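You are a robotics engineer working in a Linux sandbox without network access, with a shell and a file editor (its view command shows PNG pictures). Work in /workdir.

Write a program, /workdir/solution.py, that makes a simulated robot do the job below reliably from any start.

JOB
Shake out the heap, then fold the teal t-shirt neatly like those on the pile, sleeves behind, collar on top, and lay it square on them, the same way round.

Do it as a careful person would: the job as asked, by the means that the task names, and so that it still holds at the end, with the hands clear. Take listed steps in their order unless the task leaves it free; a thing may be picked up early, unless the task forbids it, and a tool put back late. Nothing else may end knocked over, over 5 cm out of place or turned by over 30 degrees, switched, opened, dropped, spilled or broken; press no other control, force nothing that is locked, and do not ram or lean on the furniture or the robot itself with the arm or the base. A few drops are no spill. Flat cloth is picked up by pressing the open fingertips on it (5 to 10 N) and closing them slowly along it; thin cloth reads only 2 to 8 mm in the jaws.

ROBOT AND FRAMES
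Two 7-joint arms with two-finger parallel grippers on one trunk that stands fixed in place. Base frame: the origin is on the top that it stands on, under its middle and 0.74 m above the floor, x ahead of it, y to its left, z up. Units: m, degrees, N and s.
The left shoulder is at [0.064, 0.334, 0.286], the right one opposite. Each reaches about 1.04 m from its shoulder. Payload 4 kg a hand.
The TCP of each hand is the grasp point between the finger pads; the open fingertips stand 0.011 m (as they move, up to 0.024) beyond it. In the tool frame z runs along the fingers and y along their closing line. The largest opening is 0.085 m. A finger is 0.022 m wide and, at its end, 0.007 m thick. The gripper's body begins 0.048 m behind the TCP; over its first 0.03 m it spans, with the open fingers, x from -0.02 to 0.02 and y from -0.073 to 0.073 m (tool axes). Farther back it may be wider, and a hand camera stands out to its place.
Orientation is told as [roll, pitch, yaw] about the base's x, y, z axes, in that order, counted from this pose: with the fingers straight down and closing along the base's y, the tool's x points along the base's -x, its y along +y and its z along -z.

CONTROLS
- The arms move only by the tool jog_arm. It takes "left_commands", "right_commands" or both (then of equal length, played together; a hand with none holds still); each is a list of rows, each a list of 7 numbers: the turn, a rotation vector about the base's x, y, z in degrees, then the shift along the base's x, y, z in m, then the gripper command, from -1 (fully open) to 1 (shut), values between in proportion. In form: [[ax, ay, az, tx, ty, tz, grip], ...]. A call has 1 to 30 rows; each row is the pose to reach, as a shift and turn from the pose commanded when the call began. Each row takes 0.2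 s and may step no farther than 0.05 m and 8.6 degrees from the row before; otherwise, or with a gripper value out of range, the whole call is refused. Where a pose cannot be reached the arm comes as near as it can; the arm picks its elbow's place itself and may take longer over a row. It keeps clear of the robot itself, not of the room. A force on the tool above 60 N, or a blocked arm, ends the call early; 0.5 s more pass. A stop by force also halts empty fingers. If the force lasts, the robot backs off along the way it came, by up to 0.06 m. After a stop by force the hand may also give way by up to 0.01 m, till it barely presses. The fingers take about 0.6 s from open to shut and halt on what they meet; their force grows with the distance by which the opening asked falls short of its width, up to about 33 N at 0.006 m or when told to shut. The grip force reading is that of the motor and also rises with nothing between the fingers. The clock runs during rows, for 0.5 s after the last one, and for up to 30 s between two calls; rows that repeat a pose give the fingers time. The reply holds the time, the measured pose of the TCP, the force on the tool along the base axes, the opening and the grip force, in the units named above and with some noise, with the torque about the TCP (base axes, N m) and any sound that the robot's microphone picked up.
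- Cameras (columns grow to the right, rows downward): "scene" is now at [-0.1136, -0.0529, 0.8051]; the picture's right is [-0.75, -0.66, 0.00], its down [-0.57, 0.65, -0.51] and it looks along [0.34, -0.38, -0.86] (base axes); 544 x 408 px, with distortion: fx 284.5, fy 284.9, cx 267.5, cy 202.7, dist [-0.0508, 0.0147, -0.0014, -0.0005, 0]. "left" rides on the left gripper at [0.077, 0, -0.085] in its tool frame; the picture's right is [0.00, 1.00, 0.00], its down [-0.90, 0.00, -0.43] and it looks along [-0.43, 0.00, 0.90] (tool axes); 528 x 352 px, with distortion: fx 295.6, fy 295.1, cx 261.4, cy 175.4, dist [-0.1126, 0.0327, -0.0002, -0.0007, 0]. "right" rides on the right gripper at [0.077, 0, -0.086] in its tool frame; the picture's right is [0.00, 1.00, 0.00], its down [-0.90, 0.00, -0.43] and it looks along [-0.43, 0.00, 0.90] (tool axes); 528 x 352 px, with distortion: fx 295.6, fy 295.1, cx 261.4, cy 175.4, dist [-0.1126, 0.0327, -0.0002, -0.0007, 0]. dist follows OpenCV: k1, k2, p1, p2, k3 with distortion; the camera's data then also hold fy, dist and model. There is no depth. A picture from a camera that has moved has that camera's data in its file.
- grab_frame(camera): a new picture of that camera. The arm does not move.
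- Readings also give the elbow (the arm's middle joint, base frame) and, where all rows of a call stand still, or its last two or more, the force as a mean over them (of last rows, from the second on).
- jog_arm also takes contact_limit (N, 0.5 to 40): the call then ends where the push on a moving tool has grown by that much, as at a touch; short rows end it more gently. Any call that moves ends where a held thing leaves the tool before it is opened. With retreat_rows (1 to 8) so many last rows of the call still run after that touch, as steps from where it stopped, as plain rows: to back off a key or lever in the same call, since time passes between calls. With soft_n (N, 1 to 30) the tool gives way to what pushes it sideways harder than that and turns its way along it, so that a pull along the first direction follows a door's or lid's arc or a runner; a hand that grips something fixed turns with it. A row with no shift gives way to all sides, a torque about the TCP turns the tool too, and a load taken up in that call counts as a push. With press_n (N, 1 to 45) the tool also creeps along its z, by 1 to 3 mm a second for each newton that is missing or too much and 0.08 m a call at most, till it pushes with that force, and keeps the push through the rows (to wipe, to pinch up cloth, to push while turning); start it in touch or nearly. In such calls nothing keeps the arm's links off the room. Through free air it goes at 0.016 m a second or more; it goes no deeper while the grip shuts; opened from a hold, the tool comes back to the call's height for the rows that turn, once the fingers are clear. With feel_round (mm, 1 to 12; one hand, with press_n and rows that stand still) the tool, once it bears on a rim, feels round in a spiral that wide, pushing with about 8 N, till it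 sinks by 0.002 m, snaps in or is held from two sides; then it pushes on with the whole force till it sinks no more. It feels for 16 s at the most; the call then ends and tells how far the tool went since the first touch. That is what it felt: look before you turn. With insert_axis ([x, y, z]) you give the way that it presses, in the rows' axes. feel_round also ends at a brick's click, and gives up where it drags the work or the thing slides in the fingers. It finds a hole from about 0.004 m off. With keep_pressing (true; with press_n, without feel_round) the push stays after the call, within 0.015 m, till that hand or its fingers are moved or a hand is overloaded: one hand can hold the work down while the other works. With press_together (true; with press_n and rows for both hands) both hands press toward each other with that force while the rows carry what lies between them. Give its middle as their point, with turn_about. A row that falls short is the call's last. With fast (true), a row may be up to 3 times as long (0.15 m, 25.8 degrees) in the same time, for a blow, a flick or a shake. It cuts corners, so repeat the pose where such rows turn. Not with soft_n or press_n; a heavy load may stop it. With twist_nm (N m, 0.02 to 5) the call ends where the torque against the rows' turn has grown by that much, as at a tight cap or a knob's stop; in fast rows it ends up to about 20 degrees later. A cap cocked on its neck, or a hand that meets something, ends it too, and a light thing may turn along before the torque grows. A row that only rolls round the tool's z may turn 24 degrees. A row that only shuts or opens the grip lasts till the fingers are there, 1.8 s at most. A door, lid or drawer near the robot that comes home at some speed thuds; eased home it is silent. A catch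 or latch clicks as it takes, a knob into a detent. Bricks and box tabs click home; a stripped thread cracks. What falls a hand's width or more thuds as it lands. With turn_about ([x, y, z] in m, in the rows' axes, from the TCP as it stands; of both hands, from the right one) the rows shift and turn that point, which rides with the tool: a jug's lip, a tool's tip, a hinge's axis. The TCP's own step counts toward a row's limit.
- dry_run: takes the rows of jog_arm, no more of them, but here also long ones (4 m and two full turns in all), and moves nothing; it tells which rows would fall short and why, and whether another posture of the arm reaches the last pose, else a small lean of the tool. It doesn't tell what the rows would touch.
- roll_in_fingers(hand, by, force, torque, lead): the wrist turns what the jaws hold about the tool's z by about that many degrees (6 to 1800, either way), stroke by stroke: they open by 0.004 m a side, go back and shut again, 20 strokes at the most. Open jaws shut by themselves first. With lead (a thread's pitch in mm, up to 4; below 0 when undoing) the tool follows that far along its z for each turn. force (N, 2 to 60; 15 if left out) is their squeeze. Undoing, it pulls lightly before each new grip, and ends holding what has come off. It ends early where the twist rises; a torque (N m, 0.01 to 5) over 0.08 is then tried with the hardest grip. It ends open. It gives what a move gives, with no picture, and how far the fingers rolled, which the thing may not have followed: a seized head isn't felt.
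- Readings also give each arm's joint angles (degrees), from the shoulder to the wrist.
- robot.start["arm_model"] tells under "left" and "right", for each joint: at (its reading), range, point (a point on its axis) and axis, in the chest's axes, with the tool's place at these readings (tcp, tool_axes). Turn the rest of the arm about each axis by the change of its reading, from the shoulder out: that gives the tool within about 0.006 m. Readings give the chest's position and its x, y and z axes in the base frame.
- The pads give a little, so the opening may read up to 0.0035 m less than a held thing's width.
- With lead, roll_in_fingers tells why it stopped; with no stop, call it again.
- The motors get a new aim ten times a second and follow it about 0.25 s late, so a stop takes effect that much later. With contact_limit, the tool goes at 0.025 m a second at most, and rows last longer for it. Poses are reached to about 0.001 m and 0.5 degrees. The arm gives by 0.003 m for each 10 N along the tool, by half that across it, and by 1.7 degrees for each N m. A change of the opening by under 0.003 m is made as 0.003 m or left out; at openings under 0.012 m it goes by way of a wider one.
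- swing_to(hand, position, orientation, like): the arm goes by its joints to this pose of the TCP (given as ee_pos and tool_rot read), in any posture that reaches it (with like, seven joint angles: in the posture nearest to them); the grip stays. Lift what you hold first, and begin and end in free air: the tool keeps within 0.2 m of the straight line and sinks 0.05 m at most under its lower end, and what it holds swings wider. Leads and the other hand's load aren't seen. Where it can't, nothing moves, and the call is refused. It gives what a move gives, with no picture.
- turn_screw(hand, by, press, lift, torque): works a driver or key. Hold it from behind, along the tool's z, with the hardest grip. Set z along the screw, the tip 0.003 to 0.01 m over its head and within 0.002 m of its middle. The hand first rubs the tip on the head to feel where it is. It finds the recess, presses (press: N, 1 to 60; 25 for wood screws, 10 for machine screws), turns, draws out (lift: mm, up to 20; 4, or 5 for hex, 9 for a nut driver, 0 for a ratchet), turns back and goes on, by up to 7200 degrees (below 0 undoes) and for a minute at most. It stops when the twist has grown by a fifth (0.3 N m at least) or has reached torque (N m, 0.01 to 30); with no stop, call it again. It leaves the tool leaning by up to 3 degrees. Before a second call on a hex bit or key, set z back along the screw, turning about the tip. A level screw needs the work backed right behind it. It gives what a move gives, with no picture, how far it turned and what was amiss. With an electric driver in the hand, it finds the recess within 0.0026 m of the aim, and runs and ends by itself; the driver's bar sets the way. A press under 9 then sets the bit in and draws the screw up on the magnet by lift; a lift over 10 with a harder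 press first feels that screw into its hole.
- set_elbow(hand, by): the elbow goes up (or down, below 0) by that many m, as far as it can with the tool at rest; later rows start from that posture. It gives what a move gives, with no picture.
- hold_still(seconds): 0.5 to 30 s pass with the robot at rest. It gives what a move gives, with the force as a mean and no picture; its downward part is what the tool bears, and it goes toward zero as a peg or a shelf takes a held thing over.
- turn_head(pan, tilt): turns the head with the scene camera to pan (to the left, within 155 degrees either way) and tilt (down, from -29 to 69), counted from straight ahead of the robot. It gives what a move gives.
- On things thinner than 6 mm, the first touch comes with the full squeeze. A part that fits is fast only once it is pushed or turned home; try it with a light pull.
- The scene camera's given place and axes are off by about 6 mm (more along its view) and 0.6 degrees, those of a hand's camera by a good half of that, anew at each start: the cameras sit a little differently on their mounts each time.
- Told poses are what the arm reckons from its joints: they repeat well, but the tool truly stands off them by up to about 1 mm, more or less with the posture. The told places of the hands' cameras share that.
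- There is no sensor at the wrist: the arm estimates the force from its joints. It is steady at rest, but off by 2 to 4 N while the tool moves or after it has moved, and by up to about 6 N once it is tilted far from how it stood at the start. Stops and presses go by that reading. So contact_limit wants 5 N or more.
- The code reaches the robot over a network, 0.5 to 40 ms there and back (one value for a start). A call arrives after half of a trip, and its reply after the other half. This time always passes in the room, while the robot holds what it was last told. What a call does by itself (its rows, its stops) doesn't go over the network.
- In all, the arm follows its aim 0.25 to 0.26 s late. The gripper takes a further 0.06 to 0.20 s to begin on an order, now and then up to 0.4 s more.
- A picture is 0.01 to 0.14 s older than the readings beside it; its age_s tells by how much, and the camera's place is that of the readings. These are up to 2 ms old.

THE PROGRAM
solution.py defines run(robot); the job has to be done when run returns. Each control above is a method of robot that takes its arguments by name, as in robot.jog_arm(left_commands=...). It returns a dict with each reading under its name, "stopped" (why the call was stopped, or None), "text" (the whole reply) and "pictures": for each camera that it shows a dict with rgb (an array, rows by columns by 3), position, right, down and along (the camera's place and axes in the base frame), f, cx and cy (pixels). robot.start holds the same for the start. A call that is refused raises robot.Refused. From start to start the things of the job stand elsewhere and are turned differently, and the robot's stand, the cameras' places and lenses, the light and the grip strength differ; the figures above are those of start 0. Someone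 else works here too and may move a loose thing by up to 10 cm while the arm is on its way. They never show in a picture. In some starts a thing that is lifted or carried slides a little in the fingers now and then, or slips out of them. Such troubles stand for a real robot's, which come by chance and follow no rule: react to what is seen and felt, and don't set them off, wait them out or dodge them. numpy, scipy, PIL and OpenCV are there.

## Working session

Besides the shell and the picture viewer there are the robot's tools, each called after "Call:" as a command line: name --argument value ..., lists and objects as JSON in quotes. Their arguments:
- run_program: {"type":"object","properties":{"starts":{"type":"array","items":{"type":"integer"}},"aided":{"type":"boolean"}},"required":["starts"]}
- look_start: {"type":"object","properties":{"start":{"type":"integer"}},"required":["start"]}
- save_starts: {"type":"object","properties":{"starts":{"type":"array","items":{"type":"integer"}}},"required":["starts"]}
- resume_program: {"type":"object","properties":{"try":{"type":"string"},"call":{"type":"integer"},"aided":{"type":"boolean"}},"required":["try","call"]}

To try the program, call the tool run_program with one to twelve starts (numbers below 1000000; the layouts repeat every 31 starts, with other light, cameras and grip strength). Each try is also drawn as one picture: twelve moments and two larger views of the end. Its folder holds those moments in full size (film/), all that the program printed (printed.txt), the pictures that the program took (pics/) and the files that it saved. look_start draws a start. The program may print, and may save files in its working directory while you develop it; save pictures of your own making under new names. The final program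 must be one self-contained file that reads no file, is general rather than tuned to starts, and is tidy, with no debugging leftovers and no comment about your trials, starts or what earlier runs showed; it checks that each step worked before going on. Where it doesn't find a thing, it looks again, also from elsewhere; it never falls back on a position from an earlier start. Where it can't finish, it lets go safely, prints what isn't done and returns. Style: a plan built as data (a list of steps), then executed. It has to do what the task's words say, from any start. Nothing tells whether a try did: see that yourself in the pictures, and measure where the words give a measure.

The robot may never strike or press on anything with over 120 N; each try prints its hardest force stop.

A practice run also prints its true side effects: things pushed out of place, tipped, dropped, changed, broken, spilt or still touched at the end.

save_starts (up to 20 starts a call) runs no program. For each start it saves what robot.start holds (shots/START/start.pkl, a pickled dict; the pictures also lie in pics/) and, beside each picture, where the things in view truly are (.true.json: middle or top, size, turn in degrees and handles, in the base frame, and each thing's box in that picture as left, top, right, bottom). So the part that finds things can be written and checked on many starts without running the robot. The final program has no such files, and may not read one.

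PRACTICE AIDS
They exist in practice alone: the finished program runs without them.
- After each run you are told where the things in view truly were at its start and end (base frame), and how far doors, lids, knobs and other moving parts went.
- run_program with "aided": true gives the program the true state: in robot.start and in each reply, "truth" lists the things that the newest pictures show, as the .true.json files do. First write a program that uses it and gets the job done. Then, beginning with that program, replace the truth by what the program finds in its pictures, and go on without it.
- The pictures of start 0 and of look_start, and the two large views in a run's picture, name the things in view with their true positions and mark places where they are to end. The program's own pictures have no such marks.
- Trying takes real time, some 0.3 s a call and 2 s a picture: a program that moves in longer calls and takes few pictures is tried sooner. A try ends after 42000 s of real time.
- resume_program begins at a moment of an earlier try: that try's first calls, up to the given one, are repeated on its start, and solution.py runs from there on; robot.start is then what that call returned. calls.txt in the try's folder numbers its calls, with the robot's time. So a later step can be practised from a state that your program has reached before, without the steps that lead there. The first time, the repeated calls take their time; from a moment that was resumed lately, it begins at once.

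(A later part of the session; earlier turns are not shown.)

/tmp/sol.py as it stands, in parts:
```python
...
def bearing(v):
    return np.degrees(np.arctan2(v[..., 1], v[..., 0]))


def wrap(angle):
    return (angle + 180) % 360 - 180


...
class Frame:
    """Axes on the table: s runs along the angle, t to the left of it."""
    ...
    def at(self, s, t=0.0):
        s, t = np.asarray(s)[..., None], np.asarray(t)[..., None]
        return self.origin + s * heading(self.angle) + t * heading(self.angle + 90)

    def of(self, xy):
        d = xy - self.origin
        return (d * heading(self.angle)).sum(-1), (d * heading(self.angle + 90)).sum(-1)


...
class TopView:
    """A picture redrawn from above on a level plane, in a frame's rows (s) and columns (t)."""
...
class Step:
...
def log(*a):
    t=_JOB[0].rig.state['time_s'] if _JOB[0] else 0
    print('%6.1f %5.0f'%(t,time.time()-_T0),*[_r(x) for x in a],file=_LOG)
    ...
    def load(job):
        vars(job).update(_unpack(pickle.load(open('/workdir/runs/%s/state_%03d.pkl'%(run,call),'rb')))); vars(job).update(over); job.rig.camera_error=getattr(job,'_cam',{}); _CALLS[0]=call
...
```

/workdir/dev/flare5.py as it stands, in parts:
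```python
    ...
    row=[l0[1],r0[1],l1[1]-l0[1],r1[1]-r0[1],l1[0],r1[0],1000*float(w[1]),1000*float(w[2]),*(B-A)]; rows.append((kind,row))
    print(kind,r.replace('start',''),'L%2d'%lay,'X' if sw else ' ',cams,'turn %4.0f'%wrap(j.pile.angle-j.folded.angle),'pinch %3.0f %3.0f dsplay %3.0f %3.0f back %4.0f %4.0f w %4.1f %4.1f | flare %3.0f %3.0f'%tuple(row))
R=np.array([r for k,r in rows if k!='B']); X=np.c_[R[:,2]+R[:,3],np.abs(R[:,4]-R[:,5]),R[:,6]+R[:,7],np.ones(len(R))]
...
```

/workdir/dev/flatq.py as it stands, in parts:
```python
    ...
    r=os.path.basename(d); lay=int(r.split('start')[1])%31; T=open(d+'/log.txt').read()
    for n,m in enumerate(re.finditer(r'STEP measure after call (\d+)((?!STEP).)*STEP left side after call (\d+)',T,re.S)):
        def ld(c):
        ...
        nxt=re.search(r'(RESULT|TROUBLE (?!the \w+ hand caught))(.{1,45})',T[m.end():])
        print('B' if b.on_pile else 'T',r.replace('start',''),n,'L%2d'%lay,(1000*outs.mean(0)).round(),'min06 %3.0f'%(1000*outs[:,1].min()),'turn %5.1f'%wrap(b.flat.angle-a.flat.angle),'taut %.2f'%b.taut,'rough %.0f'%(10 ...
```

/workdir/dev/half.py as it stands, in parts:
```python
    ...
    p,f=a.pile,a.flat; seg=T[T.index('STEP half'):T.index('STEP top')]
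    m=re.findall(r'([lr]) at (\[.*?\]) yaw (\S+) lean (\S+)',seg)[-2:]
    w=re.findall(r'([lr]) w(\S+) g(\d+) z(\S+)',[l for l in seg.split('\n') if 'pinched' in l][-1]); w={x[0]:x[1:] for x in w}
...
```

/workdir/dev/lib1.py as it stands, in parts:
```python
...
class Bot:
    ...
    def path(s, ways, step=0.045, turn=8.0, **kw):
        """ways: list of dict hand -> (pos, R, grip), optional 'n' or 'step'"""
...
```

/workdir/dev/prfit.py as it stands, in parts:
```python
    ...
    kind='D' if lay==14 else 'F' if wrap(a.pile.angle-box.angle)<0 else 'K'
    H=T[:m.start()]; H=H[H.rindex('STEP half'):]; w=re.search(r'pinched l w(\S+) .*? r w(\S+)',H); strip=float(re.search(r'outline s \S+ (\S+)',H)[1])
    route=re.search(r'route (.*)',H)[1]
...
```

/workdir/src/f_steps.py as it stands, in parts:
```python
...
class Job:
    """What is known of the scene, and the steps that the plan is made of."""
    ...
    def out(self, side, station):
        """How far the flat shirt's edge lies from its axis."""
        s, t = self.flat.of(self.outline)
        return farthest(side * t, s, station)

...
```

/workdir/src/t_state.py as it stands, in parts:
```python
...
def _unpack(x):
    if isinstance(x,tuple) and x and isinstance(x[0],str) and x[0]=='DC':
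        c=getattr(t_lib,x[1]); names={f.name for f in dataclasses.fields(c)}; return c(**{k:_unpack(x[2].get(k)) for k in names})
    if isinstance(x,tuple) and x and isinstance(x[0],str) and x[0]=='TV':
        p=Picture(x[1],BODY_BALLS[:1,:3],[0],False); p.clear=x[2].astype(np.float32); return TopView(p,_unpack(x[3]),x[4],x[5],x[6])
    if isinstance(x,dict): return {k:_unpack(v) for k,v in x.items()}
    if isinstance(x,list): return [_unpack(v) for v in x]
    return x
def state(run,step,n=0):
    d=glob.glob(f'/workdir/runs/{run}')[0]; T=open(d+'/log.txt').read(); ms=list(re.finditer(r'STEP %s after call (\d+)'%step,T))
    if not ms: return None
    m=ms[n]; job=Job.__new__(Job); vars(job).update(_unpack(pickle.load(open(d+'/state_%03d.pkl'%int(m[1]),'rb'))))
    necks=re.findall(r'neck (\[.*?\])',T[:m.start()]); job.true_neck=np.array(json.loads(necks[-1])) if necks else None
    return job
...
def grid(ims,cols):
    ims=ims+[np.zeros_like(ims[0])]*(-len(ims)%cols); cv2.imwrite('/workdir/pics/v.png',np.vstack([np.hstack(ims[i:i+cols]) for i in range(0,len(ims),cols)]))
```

View /workdir/pics/v.png

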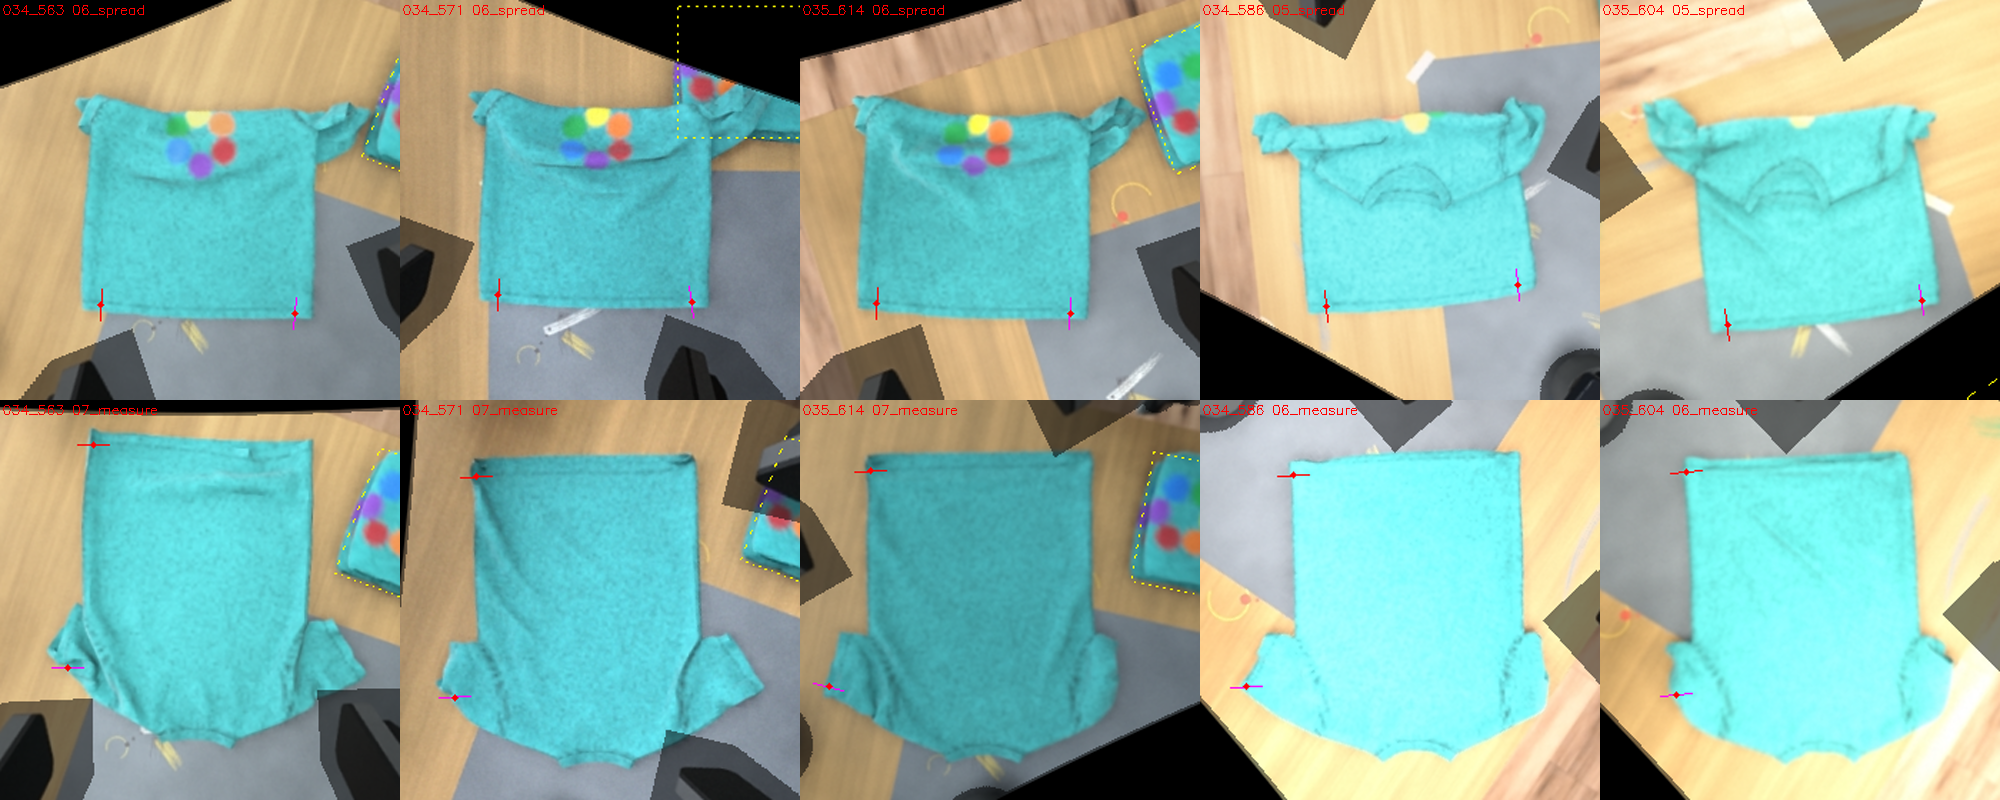

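```bash
cd /workdir; cat > dev/flatq2.py <<'E'
from t_state import *
from t_state import _unpack
import re
G={};ims=[]
for d in sorted(sum([glob.glob('/workdir/runs/'+g) for g in sys.argv[1:]],[])):
    r=os.path.basename(d); lay=int(r.split('start')[1])%31; T=open(d+'/log.txt').read()
    for n,m in enumerate(re.finditer(r'STEP measure after call (\d+)((?!STEP).)*STEP left side after call (\d+)',T,re.S)):
        def ld(c):
            a=Job.__new__(Job); vars(a).update(_unpack(pickle.load(open(d+'/state_%03d.pkl'%int(c),'rb')))); return a
        a,b=ld(m[1]),ld(m[3]); v=b.view
        H=T[:m.start()]; H=H[H.rindex('STEP spread'):]; up='front up True' in H
        fw=abs(wrap(a.flat.angle))<90
        outs=np.array([[b.out(side,s) for s in (0.03,0.05,0.07,0.25)] for side in (1,-1)]).mean(0)*1000
        w=re.search(r'pinched l w(\S+) .*? r w(\S+)',H); pts=np.array([eval(x) for x in re.findall(r'at (\[.*?\])',H)][:2])
        face=bearing(pts[0]-pts[1])-90; turn=wrap(a.flat.angle+(0 if fw else 180)-face)
        key=('B' if b.on_pile else 'T','fwd' if fw else 'back','up' if up else 'down'); G.setdefault(key,[]).append(outs)
        print(*key,r.replace('start',''),n,'L%2d'%lay,outs.round(),'taut %.2f'%b.taut,w[1],w[2],'turn %4.0f'%turn,'from',np.round(a.flat.of(pts.mean(0)),2),'org',a.flat.origin.round(2))
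        if key not in (('T','fwd','up'),('T','back','down'),('B','fwd','up')):
            tv=TopView(v.picture,Frame(b.flat.at(0.21),b.flat.angle),0.008,half=0.27,cell=0.0017); im=tv.rgb[::-1,::-1,::-1].astype(np.uint8).copy(); cv2.putText(im,' '.join(key)+r.replace('start',''),(2,12),0,0.45,(0,0,255),1); ims.append(im)
for k,v in G.items(): print('~',k,len(v),np.nanmedian(v,0).round(),np.nanstd(v,0).round())
grid(ims,6)
E
cd src; PYTHONPATH=.:../dev:$PYTHONPATH python3 ../dev/flatq2.py '02[4-9]_*' '03*' 2>/dev/null | sort | cut -c1-170
```

```text
B fwd down 024_251 0 L 3 [108. 127. 142. 126.] taut 1.00 0.0023 0.0033 turn  -98 from [0.28 0.13] org [0.08 0.16]
B fwd down 024_274 0 L26 [107. 140. 171. 126.] taut 1.02 0.0029 0.0035 turn  -96 from [0.28 0.14] org [0.11 0.12]
B fwd down 025_290 0 L11 [111. 143. 174. 135.] taut 0.95 0.0040 0.0028 turn  -95 from [0.24 0.18] org [0.12 0.08]
B fwd up 024_264 0 L16 [105. 137. 154. 132.] taut 1.02 0.0032 0.0032 turn  -87 from [ 0.32 -0.18] org [0.16 0.18]
B fwd up 025_280 0 L 1 [108. 141. 160. 144.] taut 0.96 0.0032 0.0024 turn    3 from [0.08 0.05] org [0.15 0.11]
B fwd up 025_281 0 L 2 [106. 140. 164. 134.] taut 0.99 0.0032 0.0029 turn  -79 from [ 0.24 -0.22] org [0.17 0.08]
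B fwd up 025_282 0 L 3 [ 96. 121. 166. 140.] taut 0.95 0.0027 0.0027 turn  -83 from [ 0.26 -0.21] org [0.08 0.13]
B fwd up 025_283 0 L 4 [102. 131. 147. 142.] taut 0.96 0.0036 0.0025 turn    4 from [0.08 0.01] org [0.16 0.06]
B fwd up 025_285 0 L 6 [ 99. 135. 160. 142.] taut 0.97 0.0038 0.0029 turn   -5 from [0.07 0.01] org [0.17 0.13]
B fwd up 025_295 0 L16 [109. 141. 167. 141.] taut 0.97 0.0031 0.0019 turn   -1 from [0.07 0.02] org [0.16 0.12]
B fwd up 025_297 0 L18 [107. 141. 166. 139.] taut 0.97 0.0036 0.0020 turn   -2 from [0.08 0.02] org [0.15 0.1 ]
B fwd up 025_300 0 L21 [100. 135. 167. 145.] taut 1.01 0.0032 0.0023 turn  -80 from [ 0.26 -0.22] org [0.14 0.06]
B fwd up 025_300 1 L21 [ 96. 113. 142. 125.] taut 1.01 0.0032 0.0023 turn  -81 from [ 0.27 -0.22] org [0.13 0.06]
B fwd up 025_305 0 L26 [108. 139. 159. 138.] taut 0.97 0.0030 0.0033 turn  -20 from [ 0.06 -0.08] org [0.12 0.09]
T back down 024_267 0 L19 [122. 161. 185. 158.] taut 0.99 0.0036 0.0032 turn   22 from [ 0.4  -0.06] org [ 0.62 -0.19]
T back down 024_277 0 L29 [118. 153. 170. 157.] taut 0.97 0.0027 0.0036 turn  -56 from [0.31 0.11] org [ 0.61 -0.2 ]
T back up 024_268 0 L20 [110. 148. 173. 156.] taut 0.97 0.0024 0.0032 turn  -97 from [ 0.28 -0.06] org [0.6  0.19]
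T fwd up 024_253 0 L 5 [ 99. 129. 149. 151.] taut 0.98 0.0035 0.0025 turn   12 from [ 0.11 -0.03] org [ 0.14 -0.03]
T fwd up 024_256 0 L 8 [113. 156. 186. 158.] taut 0.98 0.0028 0.0024 turn   32 from [0.23 0.16] org [0.08 0.02]
T fwd up 024_258 0 L10 [112. 154. 178. 157.] taut 0.96 0.0032 0.0027 turn   71 from [0.25 0.1 ] org [ 0.19 -0.06]
T fwd up 024_261 0 L13 [105. 142. 167. 157.] taut 0.97 0.0032 0.0029 turn   22 from [ 0.12 -0.02] org [ 0.14 -0.04]
T fwd up 024_262 0 L14 [108. 148. 175. 156.] taut 1.00 0.0022 0.0022 turn  -58 from [ 0.14 -0.14] org [0.15 0.01]
T fwd up 024_270 0 L22 [103. 137. 165. 158.] taut 0.98 0.0032 0.0024 turn   22 from [ 0.1  -0.06] org [0.16 0.18]
T fwd up 025_286 0 L 7 [112. 156. 180. 156.] taut 0.99 0.0021 0.0023 turn   44 from [0.26 0.18] org [ 0.09 -0.01]
T fwd up 025_291 0 L12 [112. 151. 178. 156.] taut 0.96 0.0036 0.0036 turn   61 from [0.23 0.13] org [ 0.11 -0.  ]
T fwd up 025_291 1 L12 [111. 151. 178. 156.] taut 0.96 0.0036 0.0036 turn   63 from [0.21 0.14] org [ 0.14 -0.01]
T fwd up 025_291 10 L12 [110. 149. 178. 157.] taut 0.96 0.0036 0.0036 turn   62 from [0.21 0.14] org [ 0.14 -0.01]
T fwd up 025_291 11 L12 [110. 149. 177. 156.] taut 0.96 0.0036 0.0036 turn   62 from [0.21 0.14] org [ 0.14 -0.01]
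T fwd up 025_291 12 L12 [111. 150. 178. 157.] taut 0.96 0.0036 0.0036 turn   63 from [0.21 0.14] org [ 0.14 -0.01]
T fwd up 025_291 2 L12 [109. 148. 178. 157.] taut 0.96 0.0036 0.0036 turn   62 from [0.21 0.14] org [ 0.14 -0.01]
T fwd up 025_291 3 L12 [112. 152. 178. 157.] taut 0.96 0.0036 0.0036 turn   63 from [0.21 0.14] org [ 0.14 -0.01]
T fwd up 025_291 4 L12 [112. 150. 178. 157.] taut 0.96 0.0036 0.0036 turn   62 from [0.21 0.14] org [ 0.14 -0.01]
T fwd up 025_291 5 L12 [110. 150. 177. 156.] taut 0.96 0.0036 0.0036 turn   63 from [0.21 0.14] org [ 0.14 -0.01]
T fwd up 025_291 6 L12 [111. 150. 179. 156.] taut 0.96 0.0036 0.0036 turn   62 from [0.21 0.14] org [ 0.14 -0.01]
T fwd up 025_291 7 L12 [110. 149. 178. 157.] taut 0.96 0.0036 0.0036 turn   62 from [0.21 0.14] org [ 0.14 -0.01]
T fwd up 025_291 8 L12 [111. 151. 178. 157.] taut 0.96 0.0036 0.0036 turn   62 from [0.21 0.14] org [ 0.14 -0.01]
T fwd up 025_291 9 L12 [114. 152. 178. 156.] taut 0.96 0.0036 0.0036 turn   62 from [0.21 0.14] org [ 0.14 -0.01]
```

View /workdir/pics/v.png

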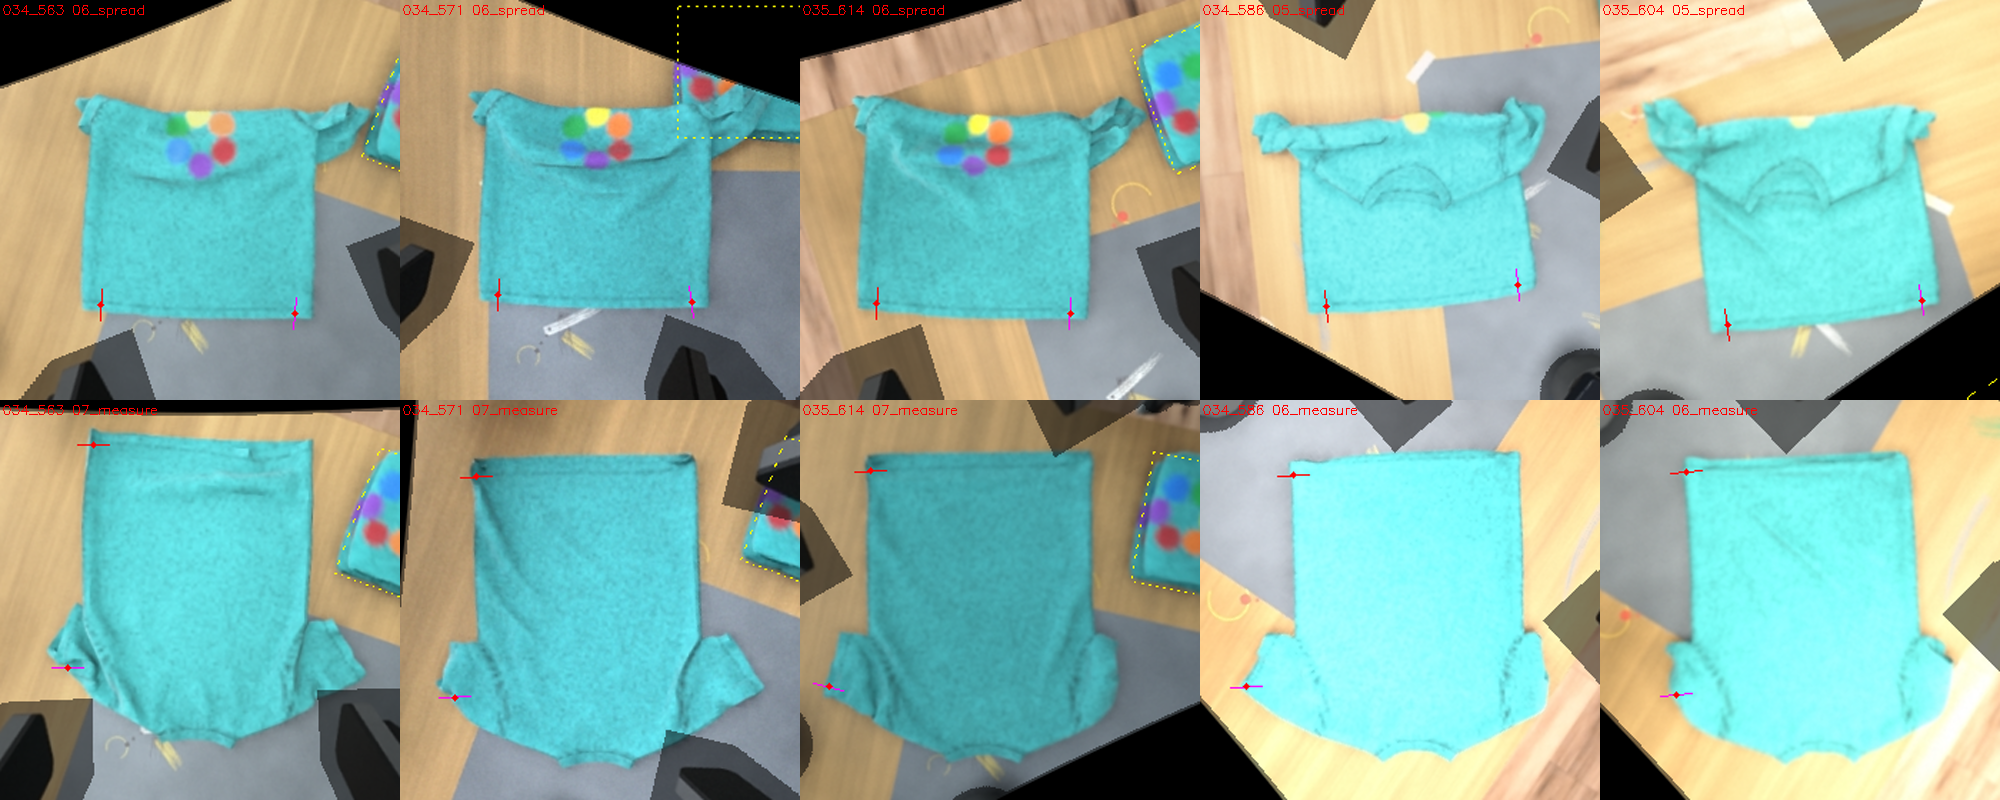

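```bash
cd /workdir/src; PYTHONPATH=.:../dev:$PYTHONPATH python3 ../dev/flatq2.py '02[89]_*' '03*' 2>&1 | grep -v Warn | sort | cut -c1-170
```

```text
B fwd down 028_344 0 L 3 [111. 160. 181. 139.] taut 0.93 0.0036 0.0024 turn  -94 from [0.21 0.17] org [0.11 0.09]
B fwd down 030_406 1 L 3 [107. 143. 192. 137.] taut 0.93 0.0048 0.0048 turn   98 from [ 0.22 -0.24] org [0.11 0.1 ]
B fwd down 030_414 0 L11 [104. 166. 182. 138.] taut 0.95 0.0029 0.0029 turn  -93 from [0.22 0.19] org [0.14 0.04]
B fwd down 035_600 0 L11 [105. 151. 180. 139.] taut 0.95 0.0028 0.0032 turn  -92 from [0.17 0.18] org [0.14 0.04]
B fwd up 028_357 0 L16 [108. 129. 142. 131.] taut 0.93 0.0036 0.0032 turn    7 from [0.12 0.01] org [0.2 0.1]
B fwd up 028_359 0 L18 [108. 139. 158. 136.] taut 1.00 0.0032 0.0021 turn   -5 from [0.04 0.01] org [0.19 0.08]
B fwd up 029_374 0 L 2 [108. 146. 176. 136.] taut 0.99 0.0040 0.0024 turn  -79 from [ 0.21 -0.22] org [0.2  0.05]
B fwd up 029_375 0 L 3 [115. 157. 187. 140.] taut 0.96 0.0032 0.0032 turn  -75 from [ 0.17 -0.22] org [0.11 0.09]
B fwd up 029_375 1 L 3 [ 92. 119. 138. 143.] taut 0.96 0.0041 0.0052 turn  -84 from [ 0.22 -0.24] org [0.11 0.09]
B fwd up 029_388 0 L16 [100. 137. 161. 141.] taut 0.94 0.0035 0.0029 turn   -1 from [0.05 0.02] org [0.2 0.1]
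B fwd up 030_404 0 L 1 [123. 162. 190. 141.] taut 0.97 0.0032 0.0036 turn  -88 from [ 0.22 -0.2 ] org [0.18 0.08]
B fwd up 030_405 0 L 2 [111. 152. 176. 139.] taut 0.94 0.0032 0.0029 turn  -77 from [ 0.19 -0.21] org [0.19 0.04]
B fwd up 030_406 0 L 3 [103. 148. 187. 139.] taut 0.95 0.0031 0.0037 turn  -75 from [ 0.18 -0.22] org [0.11 0.1 ]
B fwd up 030_407 0 L 4 [115. 151. 170. 140.] taut 0.98 0.0030 0.0027 turn  -82 from [ 0.2  -0.21] org [0.19 0.03]
B fwd up 030_409 0 L 6 [112. 142. 167. 136.] taut 0.96 0.0028 0.0019 turn   -5 from [ 0.04 -0.  ] org [0.2  0.11]
B fwd up 030_419 0 L16 [101. 141. 178. 142.] taut 0.97 0.0025 0.0029 turn  -82 from [ 0.2  -0.18] org [0.2  0.09]
B fwd up 030_421 0 L18 [114. 142. 166. 137.] taut 0.98 0.0031 0.0024 turn   -5 from [ 0.03 -0.01] org [0.19 0.08]
B fwd up 030_424 0 L21 [119. 154. 179. 138.] taut 0.97 0.0031 0.0031 turn    0 from [ 0.04 -0.  ] org [0.18 0.03]
B fwd up 030_429 0 L26 [101. 124. 147. 136.] taut 0.98 0.0033 0.0030 turn  -11 from [ 0.04 -0.02] org [0.14 0.05]
B fwd up 031_437 0 L 3 [ 95. 151. 187. 140.] taut 1.00 0.0040 0.0028 turn  -80 from [ 0.21 -0.21] org [0.11 0.09]
B fwd up 031_450 0 L16 [118. 151. 169. 138.] taut 0.97 0.0039 0.0029 turn  -13 from [ 0.01 -0.06] org [0.19 0.1 ]
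B fwd up 031_452 0 L18 [108. 149. 170. 139.] taut 0.99 0.0033 0.0019 turn   -6 from [ 0.01 -0.01] org [0.19 0.08]
B fwd up 031_455 0 L21 [104. 135. 170. 132.] taut 0.96 0.0024 0.0024 turn   13 from [0.05 0.04] org [0.18 0.03]
B fwd up 031_460 0 L26 [106. 131. 148. 135.] taut 0.96 0.0032 0.0026 turn   -9 from [ 0.04 -0.02] org [0.14 0.05]
B fwd up 031_468 0 L 3 [ 96. 141. 172. 139.] taut 0.98 0.0023 0.0029 turn  -77 from [ 0.18 -0.23] org [0.12 0.1 ]
B fwd up 031_468 1 L 3 [ 93. 135. 167. 150.] taut 1.00 0.0036 0.0039 turn  -77 from [ 0.18 -0.23] org [0.12 0.1 ]
B fwd up 031_481 0 L16 [108. 139. 161. 139.] taut 0.98 0.0041 0.0031 turn  -14 from [ 0.02 -0.04] org [0.2 0.1]
B fwd up 032_497 0 L 1 [106. 130. 154. 137.] taut 0.98 0.0032 0.0032 turn    3 from [0.04 0.06] org [0.18 0.08]
B fwd up 032_502 0 L 6 [113. 144. 170. 141.] taut 0.96 0.0032 0.0032 turn   -5 from [ 0.04 -0.  ] org [0.2  0.11]
B fwd up 032_517 0 L21 [107. 144. 169. 140.] taut 0.94 0.0028 0.0028 turn   11 from [0.05 0.04] org [0.18 0.03]
B fwd up 032_522 0 L26 [110. 141. 165. 140.] taut 0.93 0.0036 0.0032 turn  -17 from [ 0.02 -0.07] org [0.15 0.06]
B fwd up 034_559 0 L 1 [101. 135. 161. 138.] taut 1.01 0.0028 0.0028 turn  -17 from [-0.01  0.06] org [0.18 0.08]
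B fwd up 034_562 0 L 4 [115. 153. 181. 136.] taut 0.98 0.0025 0.0025 turn  -79 from [ 0.19 -0.22] org [0.19 0.03]
B fwd up 034_579 0 L21 [106. 142. 171. 133.] taut 0.95 0.0038 0.0032 turn   12 from [0.05 0.04] org [0.18 0.03]
B fwd up 035_591 0 L 2 [115. 154. 182. 139.] taut 0.96 0.0033 0.0029 turn  -75 from [ 0.18 -0.21] org [0.2  0.04]
B fwd up 035_592 0 L 3 [114. 151. 178. 141.] taut 0.96 0.0027 0.0024 turn  -83 from [ 0.21 -0.21] org [0.12 0.1 ]
B fwd up 035_595 0 L 6 [115. 143. 164. 140.] taut 0.98 0.0036 0.0025 turn   -6 from [ 0.04 -0.01] org [0.2  0.11]
B fwd up 035_607 0 L18 [116. 154. 176. 138.] taut 0.97 0.0040 0.0032 turn   -7 from [0.04 0.01] org [0.19 0.08]
B fwd up 035_615 0 L26 [118. 148. 166. 142.] taut 0.96 0.0029 0.0024 turn  -17 from [ 0.02 -0.07] org [0.14 0.06]
T back down 028_341 0 L 0 [119. 160. 180. 160.] taut 0.99 0.0029 0.0038 turn -103 from [0.31 0.07] org [ 0.54 -0.33]
T back down 028_355 0 L14 [116. 162. 188. 159.] taut 0.96 0.0031 0.0036 turn  -89 from [0.27 0.05] org [ 0.58 -0.18]
T back down 028_356 0 L15 [118. 159. 183. 160.] taut 0.96 0.0032 0.0032 turn    9 from [ 0.48 -0.11] org [ 0.65 -0.17]
T back down 028_360 0 L19 [125. 166. 180. 161.] taut 0.94 0.0036 0.0036 turn  -23 from [0.35 0.04] org [ 0.66 -0.15]
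T back down 028_360 1 L19 [ 96. 128. 159. 147.] taut 0.95 0.0032 0.0027 turn  -42 from [0.32 0.09] org [ 0.66 -0.15]
T back down 028_369 0 L28 [116. 160. 182. 158.] taut 0.95 0.0029 0.0033 turn    5 from [ 0.43 -0.02] org [ 0.58 -0.28]
T back down 028_369 1 L28 [125. 165. 188. 158.] taut 0.95 0.0040 0.0029 turn   10 from [ 0.47 -0.06] org [ 0.58 -0.28]
T back down 028_370 0 L29 [123. 161. 178. 157.] taut 0.96 0.0036 0.0032 turn -105 from [0.27 0.08] org [ 0.54 -0.33]
T back down 029_372 0 L 0 [119. 159. 182. 158.] taut 0.96 0.0029 0.0036 turn  -78 from [0.32 0.05] org [ 0.63 -0.24]
T back down 029_387 0 L15 [115. 156. 182. 160.] taut 1.02 0.0022 0.0033 turn  -48 from [0.37 0.09] org [ 0.65 -0.15]
T back down 029_391 0 L19 [118. 160. 182. 160.] taut 0.99 0.0032 0.0032 turn   15 from [ 0.45 -0.08] org [ 0.62 -0.29]
T back down 029_400 0 L28 [113. 153. 170. 158.] taut 0.95 0.0032 0.0032 turn   12 from [ 0.51 -0.1 ] org [ 0.65 -0.16]
T back down 029_401 0 L29 [118. 163. 183. 158.] taut 0.96 0.0035 0.0035 turn  -83 from [0.32 0.05] org [ 0.61 -0.31]
T back down 029_402 0 L30 [121. 163. 187. 160.] taut 0.98 0.0035 0.0032 turn   25 from [ 0.48 -0.03] org [ 0.7  -0.06]
T back down 030_431 0 L28 [125. 158. 172. 159.] taut 0.96 0.0034 0.0034 turn -100 from [0.28 0.06] org [ 0.58 -0.28]
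T back down 032_515 0 L19 [122. 161. 178. 157.] taut 0.96 0.0040 0.0037 turn   14 from [ 0.51 -0.14] org [ 0.67 -0.25]
T back down 032_524 0 L28 [122. 168. 186. 162.] taut 1.01 0.0022 0.0033 turn  -78 from [0.33 0.02] org [ 0.64 -0.22]
T back down 034_577 0 L19 [117. 159. 182. 157.] taut 0.96 0.0032 0.0029 turn  -43 from [0.36 0.04] org [ 0.64 -0.22]
T back down 034_577 1 L19 [124. 155. 173. 153.] taut 0.91 0.0025 0.0032 turn  -20 from [ 0.38 -0.05] org [ 0.64 -0.22]
T back down 034_586 0 L28 [116. 160. 189. 160.] taut 0.97 0.0032 0.0032 turn   34 from [ 0.42 -0.12] org [ 0.66 -0.16]
T back down 034_587 0 L29 [121. 162. 193. 161.] taut 0.97 0.0026 0.0032 turn  -85 from [0.27 0.11] org [ 0.54 -0.33]
T back down 035_589 0 L 0 [118. 167. 184. 162.] taut 0.99 0.0023 0.0030 turn  -97 from [0.28 0.07] org [ 0.56 -0.32]
T back down 035_604 0 L15 [118. 159. 178. 158.] taut 0.99 0.0024 0.0027 turn  -47 from [0.38 0.08] org [ 0.65 -0.15]
T back up 033_536 0 L 9 [111. 139. 160. 159.] taut 0.94 0.0036 0.0036 turn   31 from [0.22 0.14] org [0.55 0.34]
T back up 035_603 1 L14 [101. 145. 168. 157.] taut 0.98 0.0033 0.0033 turn  -52 from [ 0.1  -0.19] org [ 0.48 -0.15]
T fwd up 028_346 0 L 5 [104. 134. 156. 155.] taut 0.98 0.0033 0.0024 turn    2 from [0.1  0.02] org [ 0.14 -0.04]
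T fwd up 028_349 0 L 8 [106. 140. 170. 157.] taut 0.99 0.0032 0.0023 turn   40 from [0.24 0.13] org [ 0.08 -0.  ]
T fwd up 028_354 0 L13 [105. 144. 172. 156.] taut 0.94 0.0032 0.0024 turn   21 from [ 0.14 -0.03] org [ 0.12 -0.04]
T fwd up 029_377 0 L 5 [109. 150. 176. 157.] taut 0.99 0.0027 0.0019 turn    3 from [0.08 0.03] org [ 0.16 -0.03]
T fwd up 029_381 0 L 9 [107. 146. 179. 153.] taut 0.99 0.0035 0.0029 turn   43 from [0.26 0.19] org [ 0.06 -0.01]
T fwd up 029_386 0 L14 [101. 139. 166. 151.] taut 1.00 0.0023 0.0029 turn   71 from [0.28 0.11] org [0.08 0.01]
T fwd up 030_423 0 L20 [103. 136. 162. 154.] taut 0.97 0.0032 0.0032 turn   30 from [0.25 0.16] org [0.06 0.02]
T fwd up 031_442 0 L 8 [110. 144. 168. 154.] taut 0.98 0.0027 0.0027 turn   42 from [0.27 0.13] org [ 0.08 -0.  ]
T fwd up 031_443 0 L 9 [115. 156. 182. 156.] taut 0.95 0.0036 0.0031 turn   42 from [0.27 0.18] org [ 0.06 -0.01]
T fwd up 031_444 0 L10 [111. 155. 176. 155.] taut 0.97 0.0034 0.0027 turn   72 from [0.28 0.13] org [0.07 0.02]
T fwd up 031_454 0 L20 [110. 155. 177. 153.] taut 0.97 0.0029 0.0020 turn   31 from [0.25 0.17] org [0.06 0.02]
T fwd up 031_456 0 L22 [108. 149. 174. 156.] taut 0.99 0.0033 0.0040 turn   32 from [0.23 0.15] org [0.08 0.05]
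T fwd up 032_501 0 L 5 [104. 135. 161. 151.] taut 0.98 0.0035 0.0035 turn   12 from [ 0.09 -0.02] org [ 0.16 -0.03]
T fwd up 032_504 0 L 8 [113. 152. 176. 157.] taut 0.96 0.0032 0.0029 turn   41 from [0.27 0.13] org [ 0.08 -0.  ]
T fwd up 032_505 0 L 9 [104. 132. 150. 153.] taut 0.97 0.0028 0.0028 turn   71 from [0.27 0.06] org [ 0.07 -0.01]
T fwd up 032_508 0 L12 [111. 156. 185. 153.] taut 0.98 0.0027 0.0024 turn   33 from [0.25 0.14] org [0.08 0.03]
T fwd up 032_509 0 L13 [108. 147. 174. 157.] taut 0.97 0.0028 0.0024 turn    2 from [0.08 0.02] org [ 0.14 -0.04]
T fwd up 032_509 1 L13 [107. 135. 155. 154.] taut 0.98 0.0028 0.0024 turn   -6 from [ 0.13 -0.03] org [ 0.14 -0.04]
T fwd up 032_516 0 L20 [116. 154. 175. 157.] taut 0.95 0.0035 0.0032 turn   72 from [0.27 0.08] org [0.06 0.02]
T fwd up 033_534 0 L 7 [115. 151. 175. 156.] taut 0.99 0.0032 0.0032 turn   40 from [0.26 0.14] org [0.07 0.01]
T fwd up 033_535 0 L 8 [113. 148. 175. 158.] taut 0.97 0.0032 0.0028 turn   42 from [0.26 0.13] org [ 0.08 -0.01]
T fwd up 033_537 0 L10 [114. 155. 178. 156.] taut 0.97 0.0031 0.0028 turn   43 from [0.25 0.18] org [0.07 0.02]
T fwd up 033_539 0 L12 [112. 153. 179. 156.] taut 1.01 0.0032 0.0025 turn   32 from [0.25 0.14] org [0.09 0.03]
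T fwd up 033_540 0 L13 [101. 133. 162. 156.] taut 0.96 0.0032 0.0032 turn   33 from [0.15 0.02] org [ 0.14 -0.1 ]
T fwd up 033_544 0 L17 [109. 143. 166. 157.] taut 0.94 0.0031 0.0039 turn   22 from [0.3  0.07] org [ 0.1  -0.03]
T fwd up 033_547 0 L20 [111. 151. 176. 156.] taut 0.95 0.0035 0.0027 turn   73 from [0.27 0.09] org [0.06 0.02]
T fwd up 033_550 0 L23 [113. 157. 183. 157.] taut 0.98 0.0036 0.0025 turn   43 from [0.27 0.18] org [ 0.08 -0.01]
T fwd up 033_551 0 L24 [113. 151. 177. 156.] taut 0.96 0.0035 0.0027 turn   34 from [0.22 0.15] org [ 0.1  -0.01]
T fwd up 033_552 0 L25 [111. 151. 180. 158.] taut 0.98 0.0036 0.0027 turn   42 from [0.24 0.17] org [0.07 0.01]
T fwd up 033_554 0 L27 [104. 142. 172. 157.] taut 1.01 0.0023 0.0020 turn   51 from [0.17 0.06] org [0.12 0.02]
T fwd up 034_563 0 L 5 [101. 138. 166. 158.] taut 1.01 0.0023 0.0020 turn    3 from [0.08 0.03] org [ 0.16 -0.03]
T fwd up 034_565 0 L 7 [116. 155. 179. 158.] taut 0.99 0.0028 0.0023 turn   42 from [0.26 0.17] org [ 0.07 -0.01]
T fwd up 034_566 0 L 8 [115. 151. 177. 157.] taut 1.01 0.0032 0.0032 turn   42 from [0.27 0.13] org [ 0.08 -0.  ]
T fwd up 034_570 0 L12 [112. 146. 169. 158.] taut 0.97 0.0027 0.0021 turn   32 from [0.26 0.13] org [0.09 0.03]
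T fwd up 034_570 1 L12 [101. 134. 159. 158.] taut 0.95 0.0044 0.0032 turn   34 from [0.23 0.12] org [0.09 0.03]
T fwd up 034_571 0 L13 [104. 146. 175. 156.] taut 0.96 0.0032 0.0032 turn   22 from [ 0.14 -0.03] org [ 0.12 -0.04]
T fwd up 034_585 0 L27 [109. 144. 170. 156.] taut 0.95 0.0032 0.0024 turn   53 from [0.17 0.06] org [0.12 0.02]
T fwd up 035_603 0 L14 [ 86. 118. 141. 143.] taut 1.01 0.0022 0.0022 turn   70 from [0.23 0.13] org [0.13 0.05]
T fwd up 035_606 0 L17 [107. 146. 176. 154.] taut 1.02 0.0023 0.0027 turn   51 from [0.21 0.08] org [ 0.08 -0.  ]
T fwd up 035_614 0 L25 [114. 151. 174. 156.] taut 1.01 0.0027 0.0031 turn   33 from [0.26 0.14] org [0.07 0.01]
~ ('B', 'fwd', 'down') 4 [106. 155. 182. 139.] [3. 9. 5. 1.]
~ ('B', 'fwd', 'up') 35 [108. 143. 170. 139.] [ 8. 10. 12.  3.]
~ ('T', 'back', 'down') 23 [118. 160. 182. 159.] [6. 8. 7. 3.]
~ ('T', 'back', 'up') 2 [106. 142. 164. 158.] [5. 3. 4. 1.]
~ ('T', 'fwd', 'up') 40 [109. 147. 174. 156.] [6. 9. 9. 3.]
```

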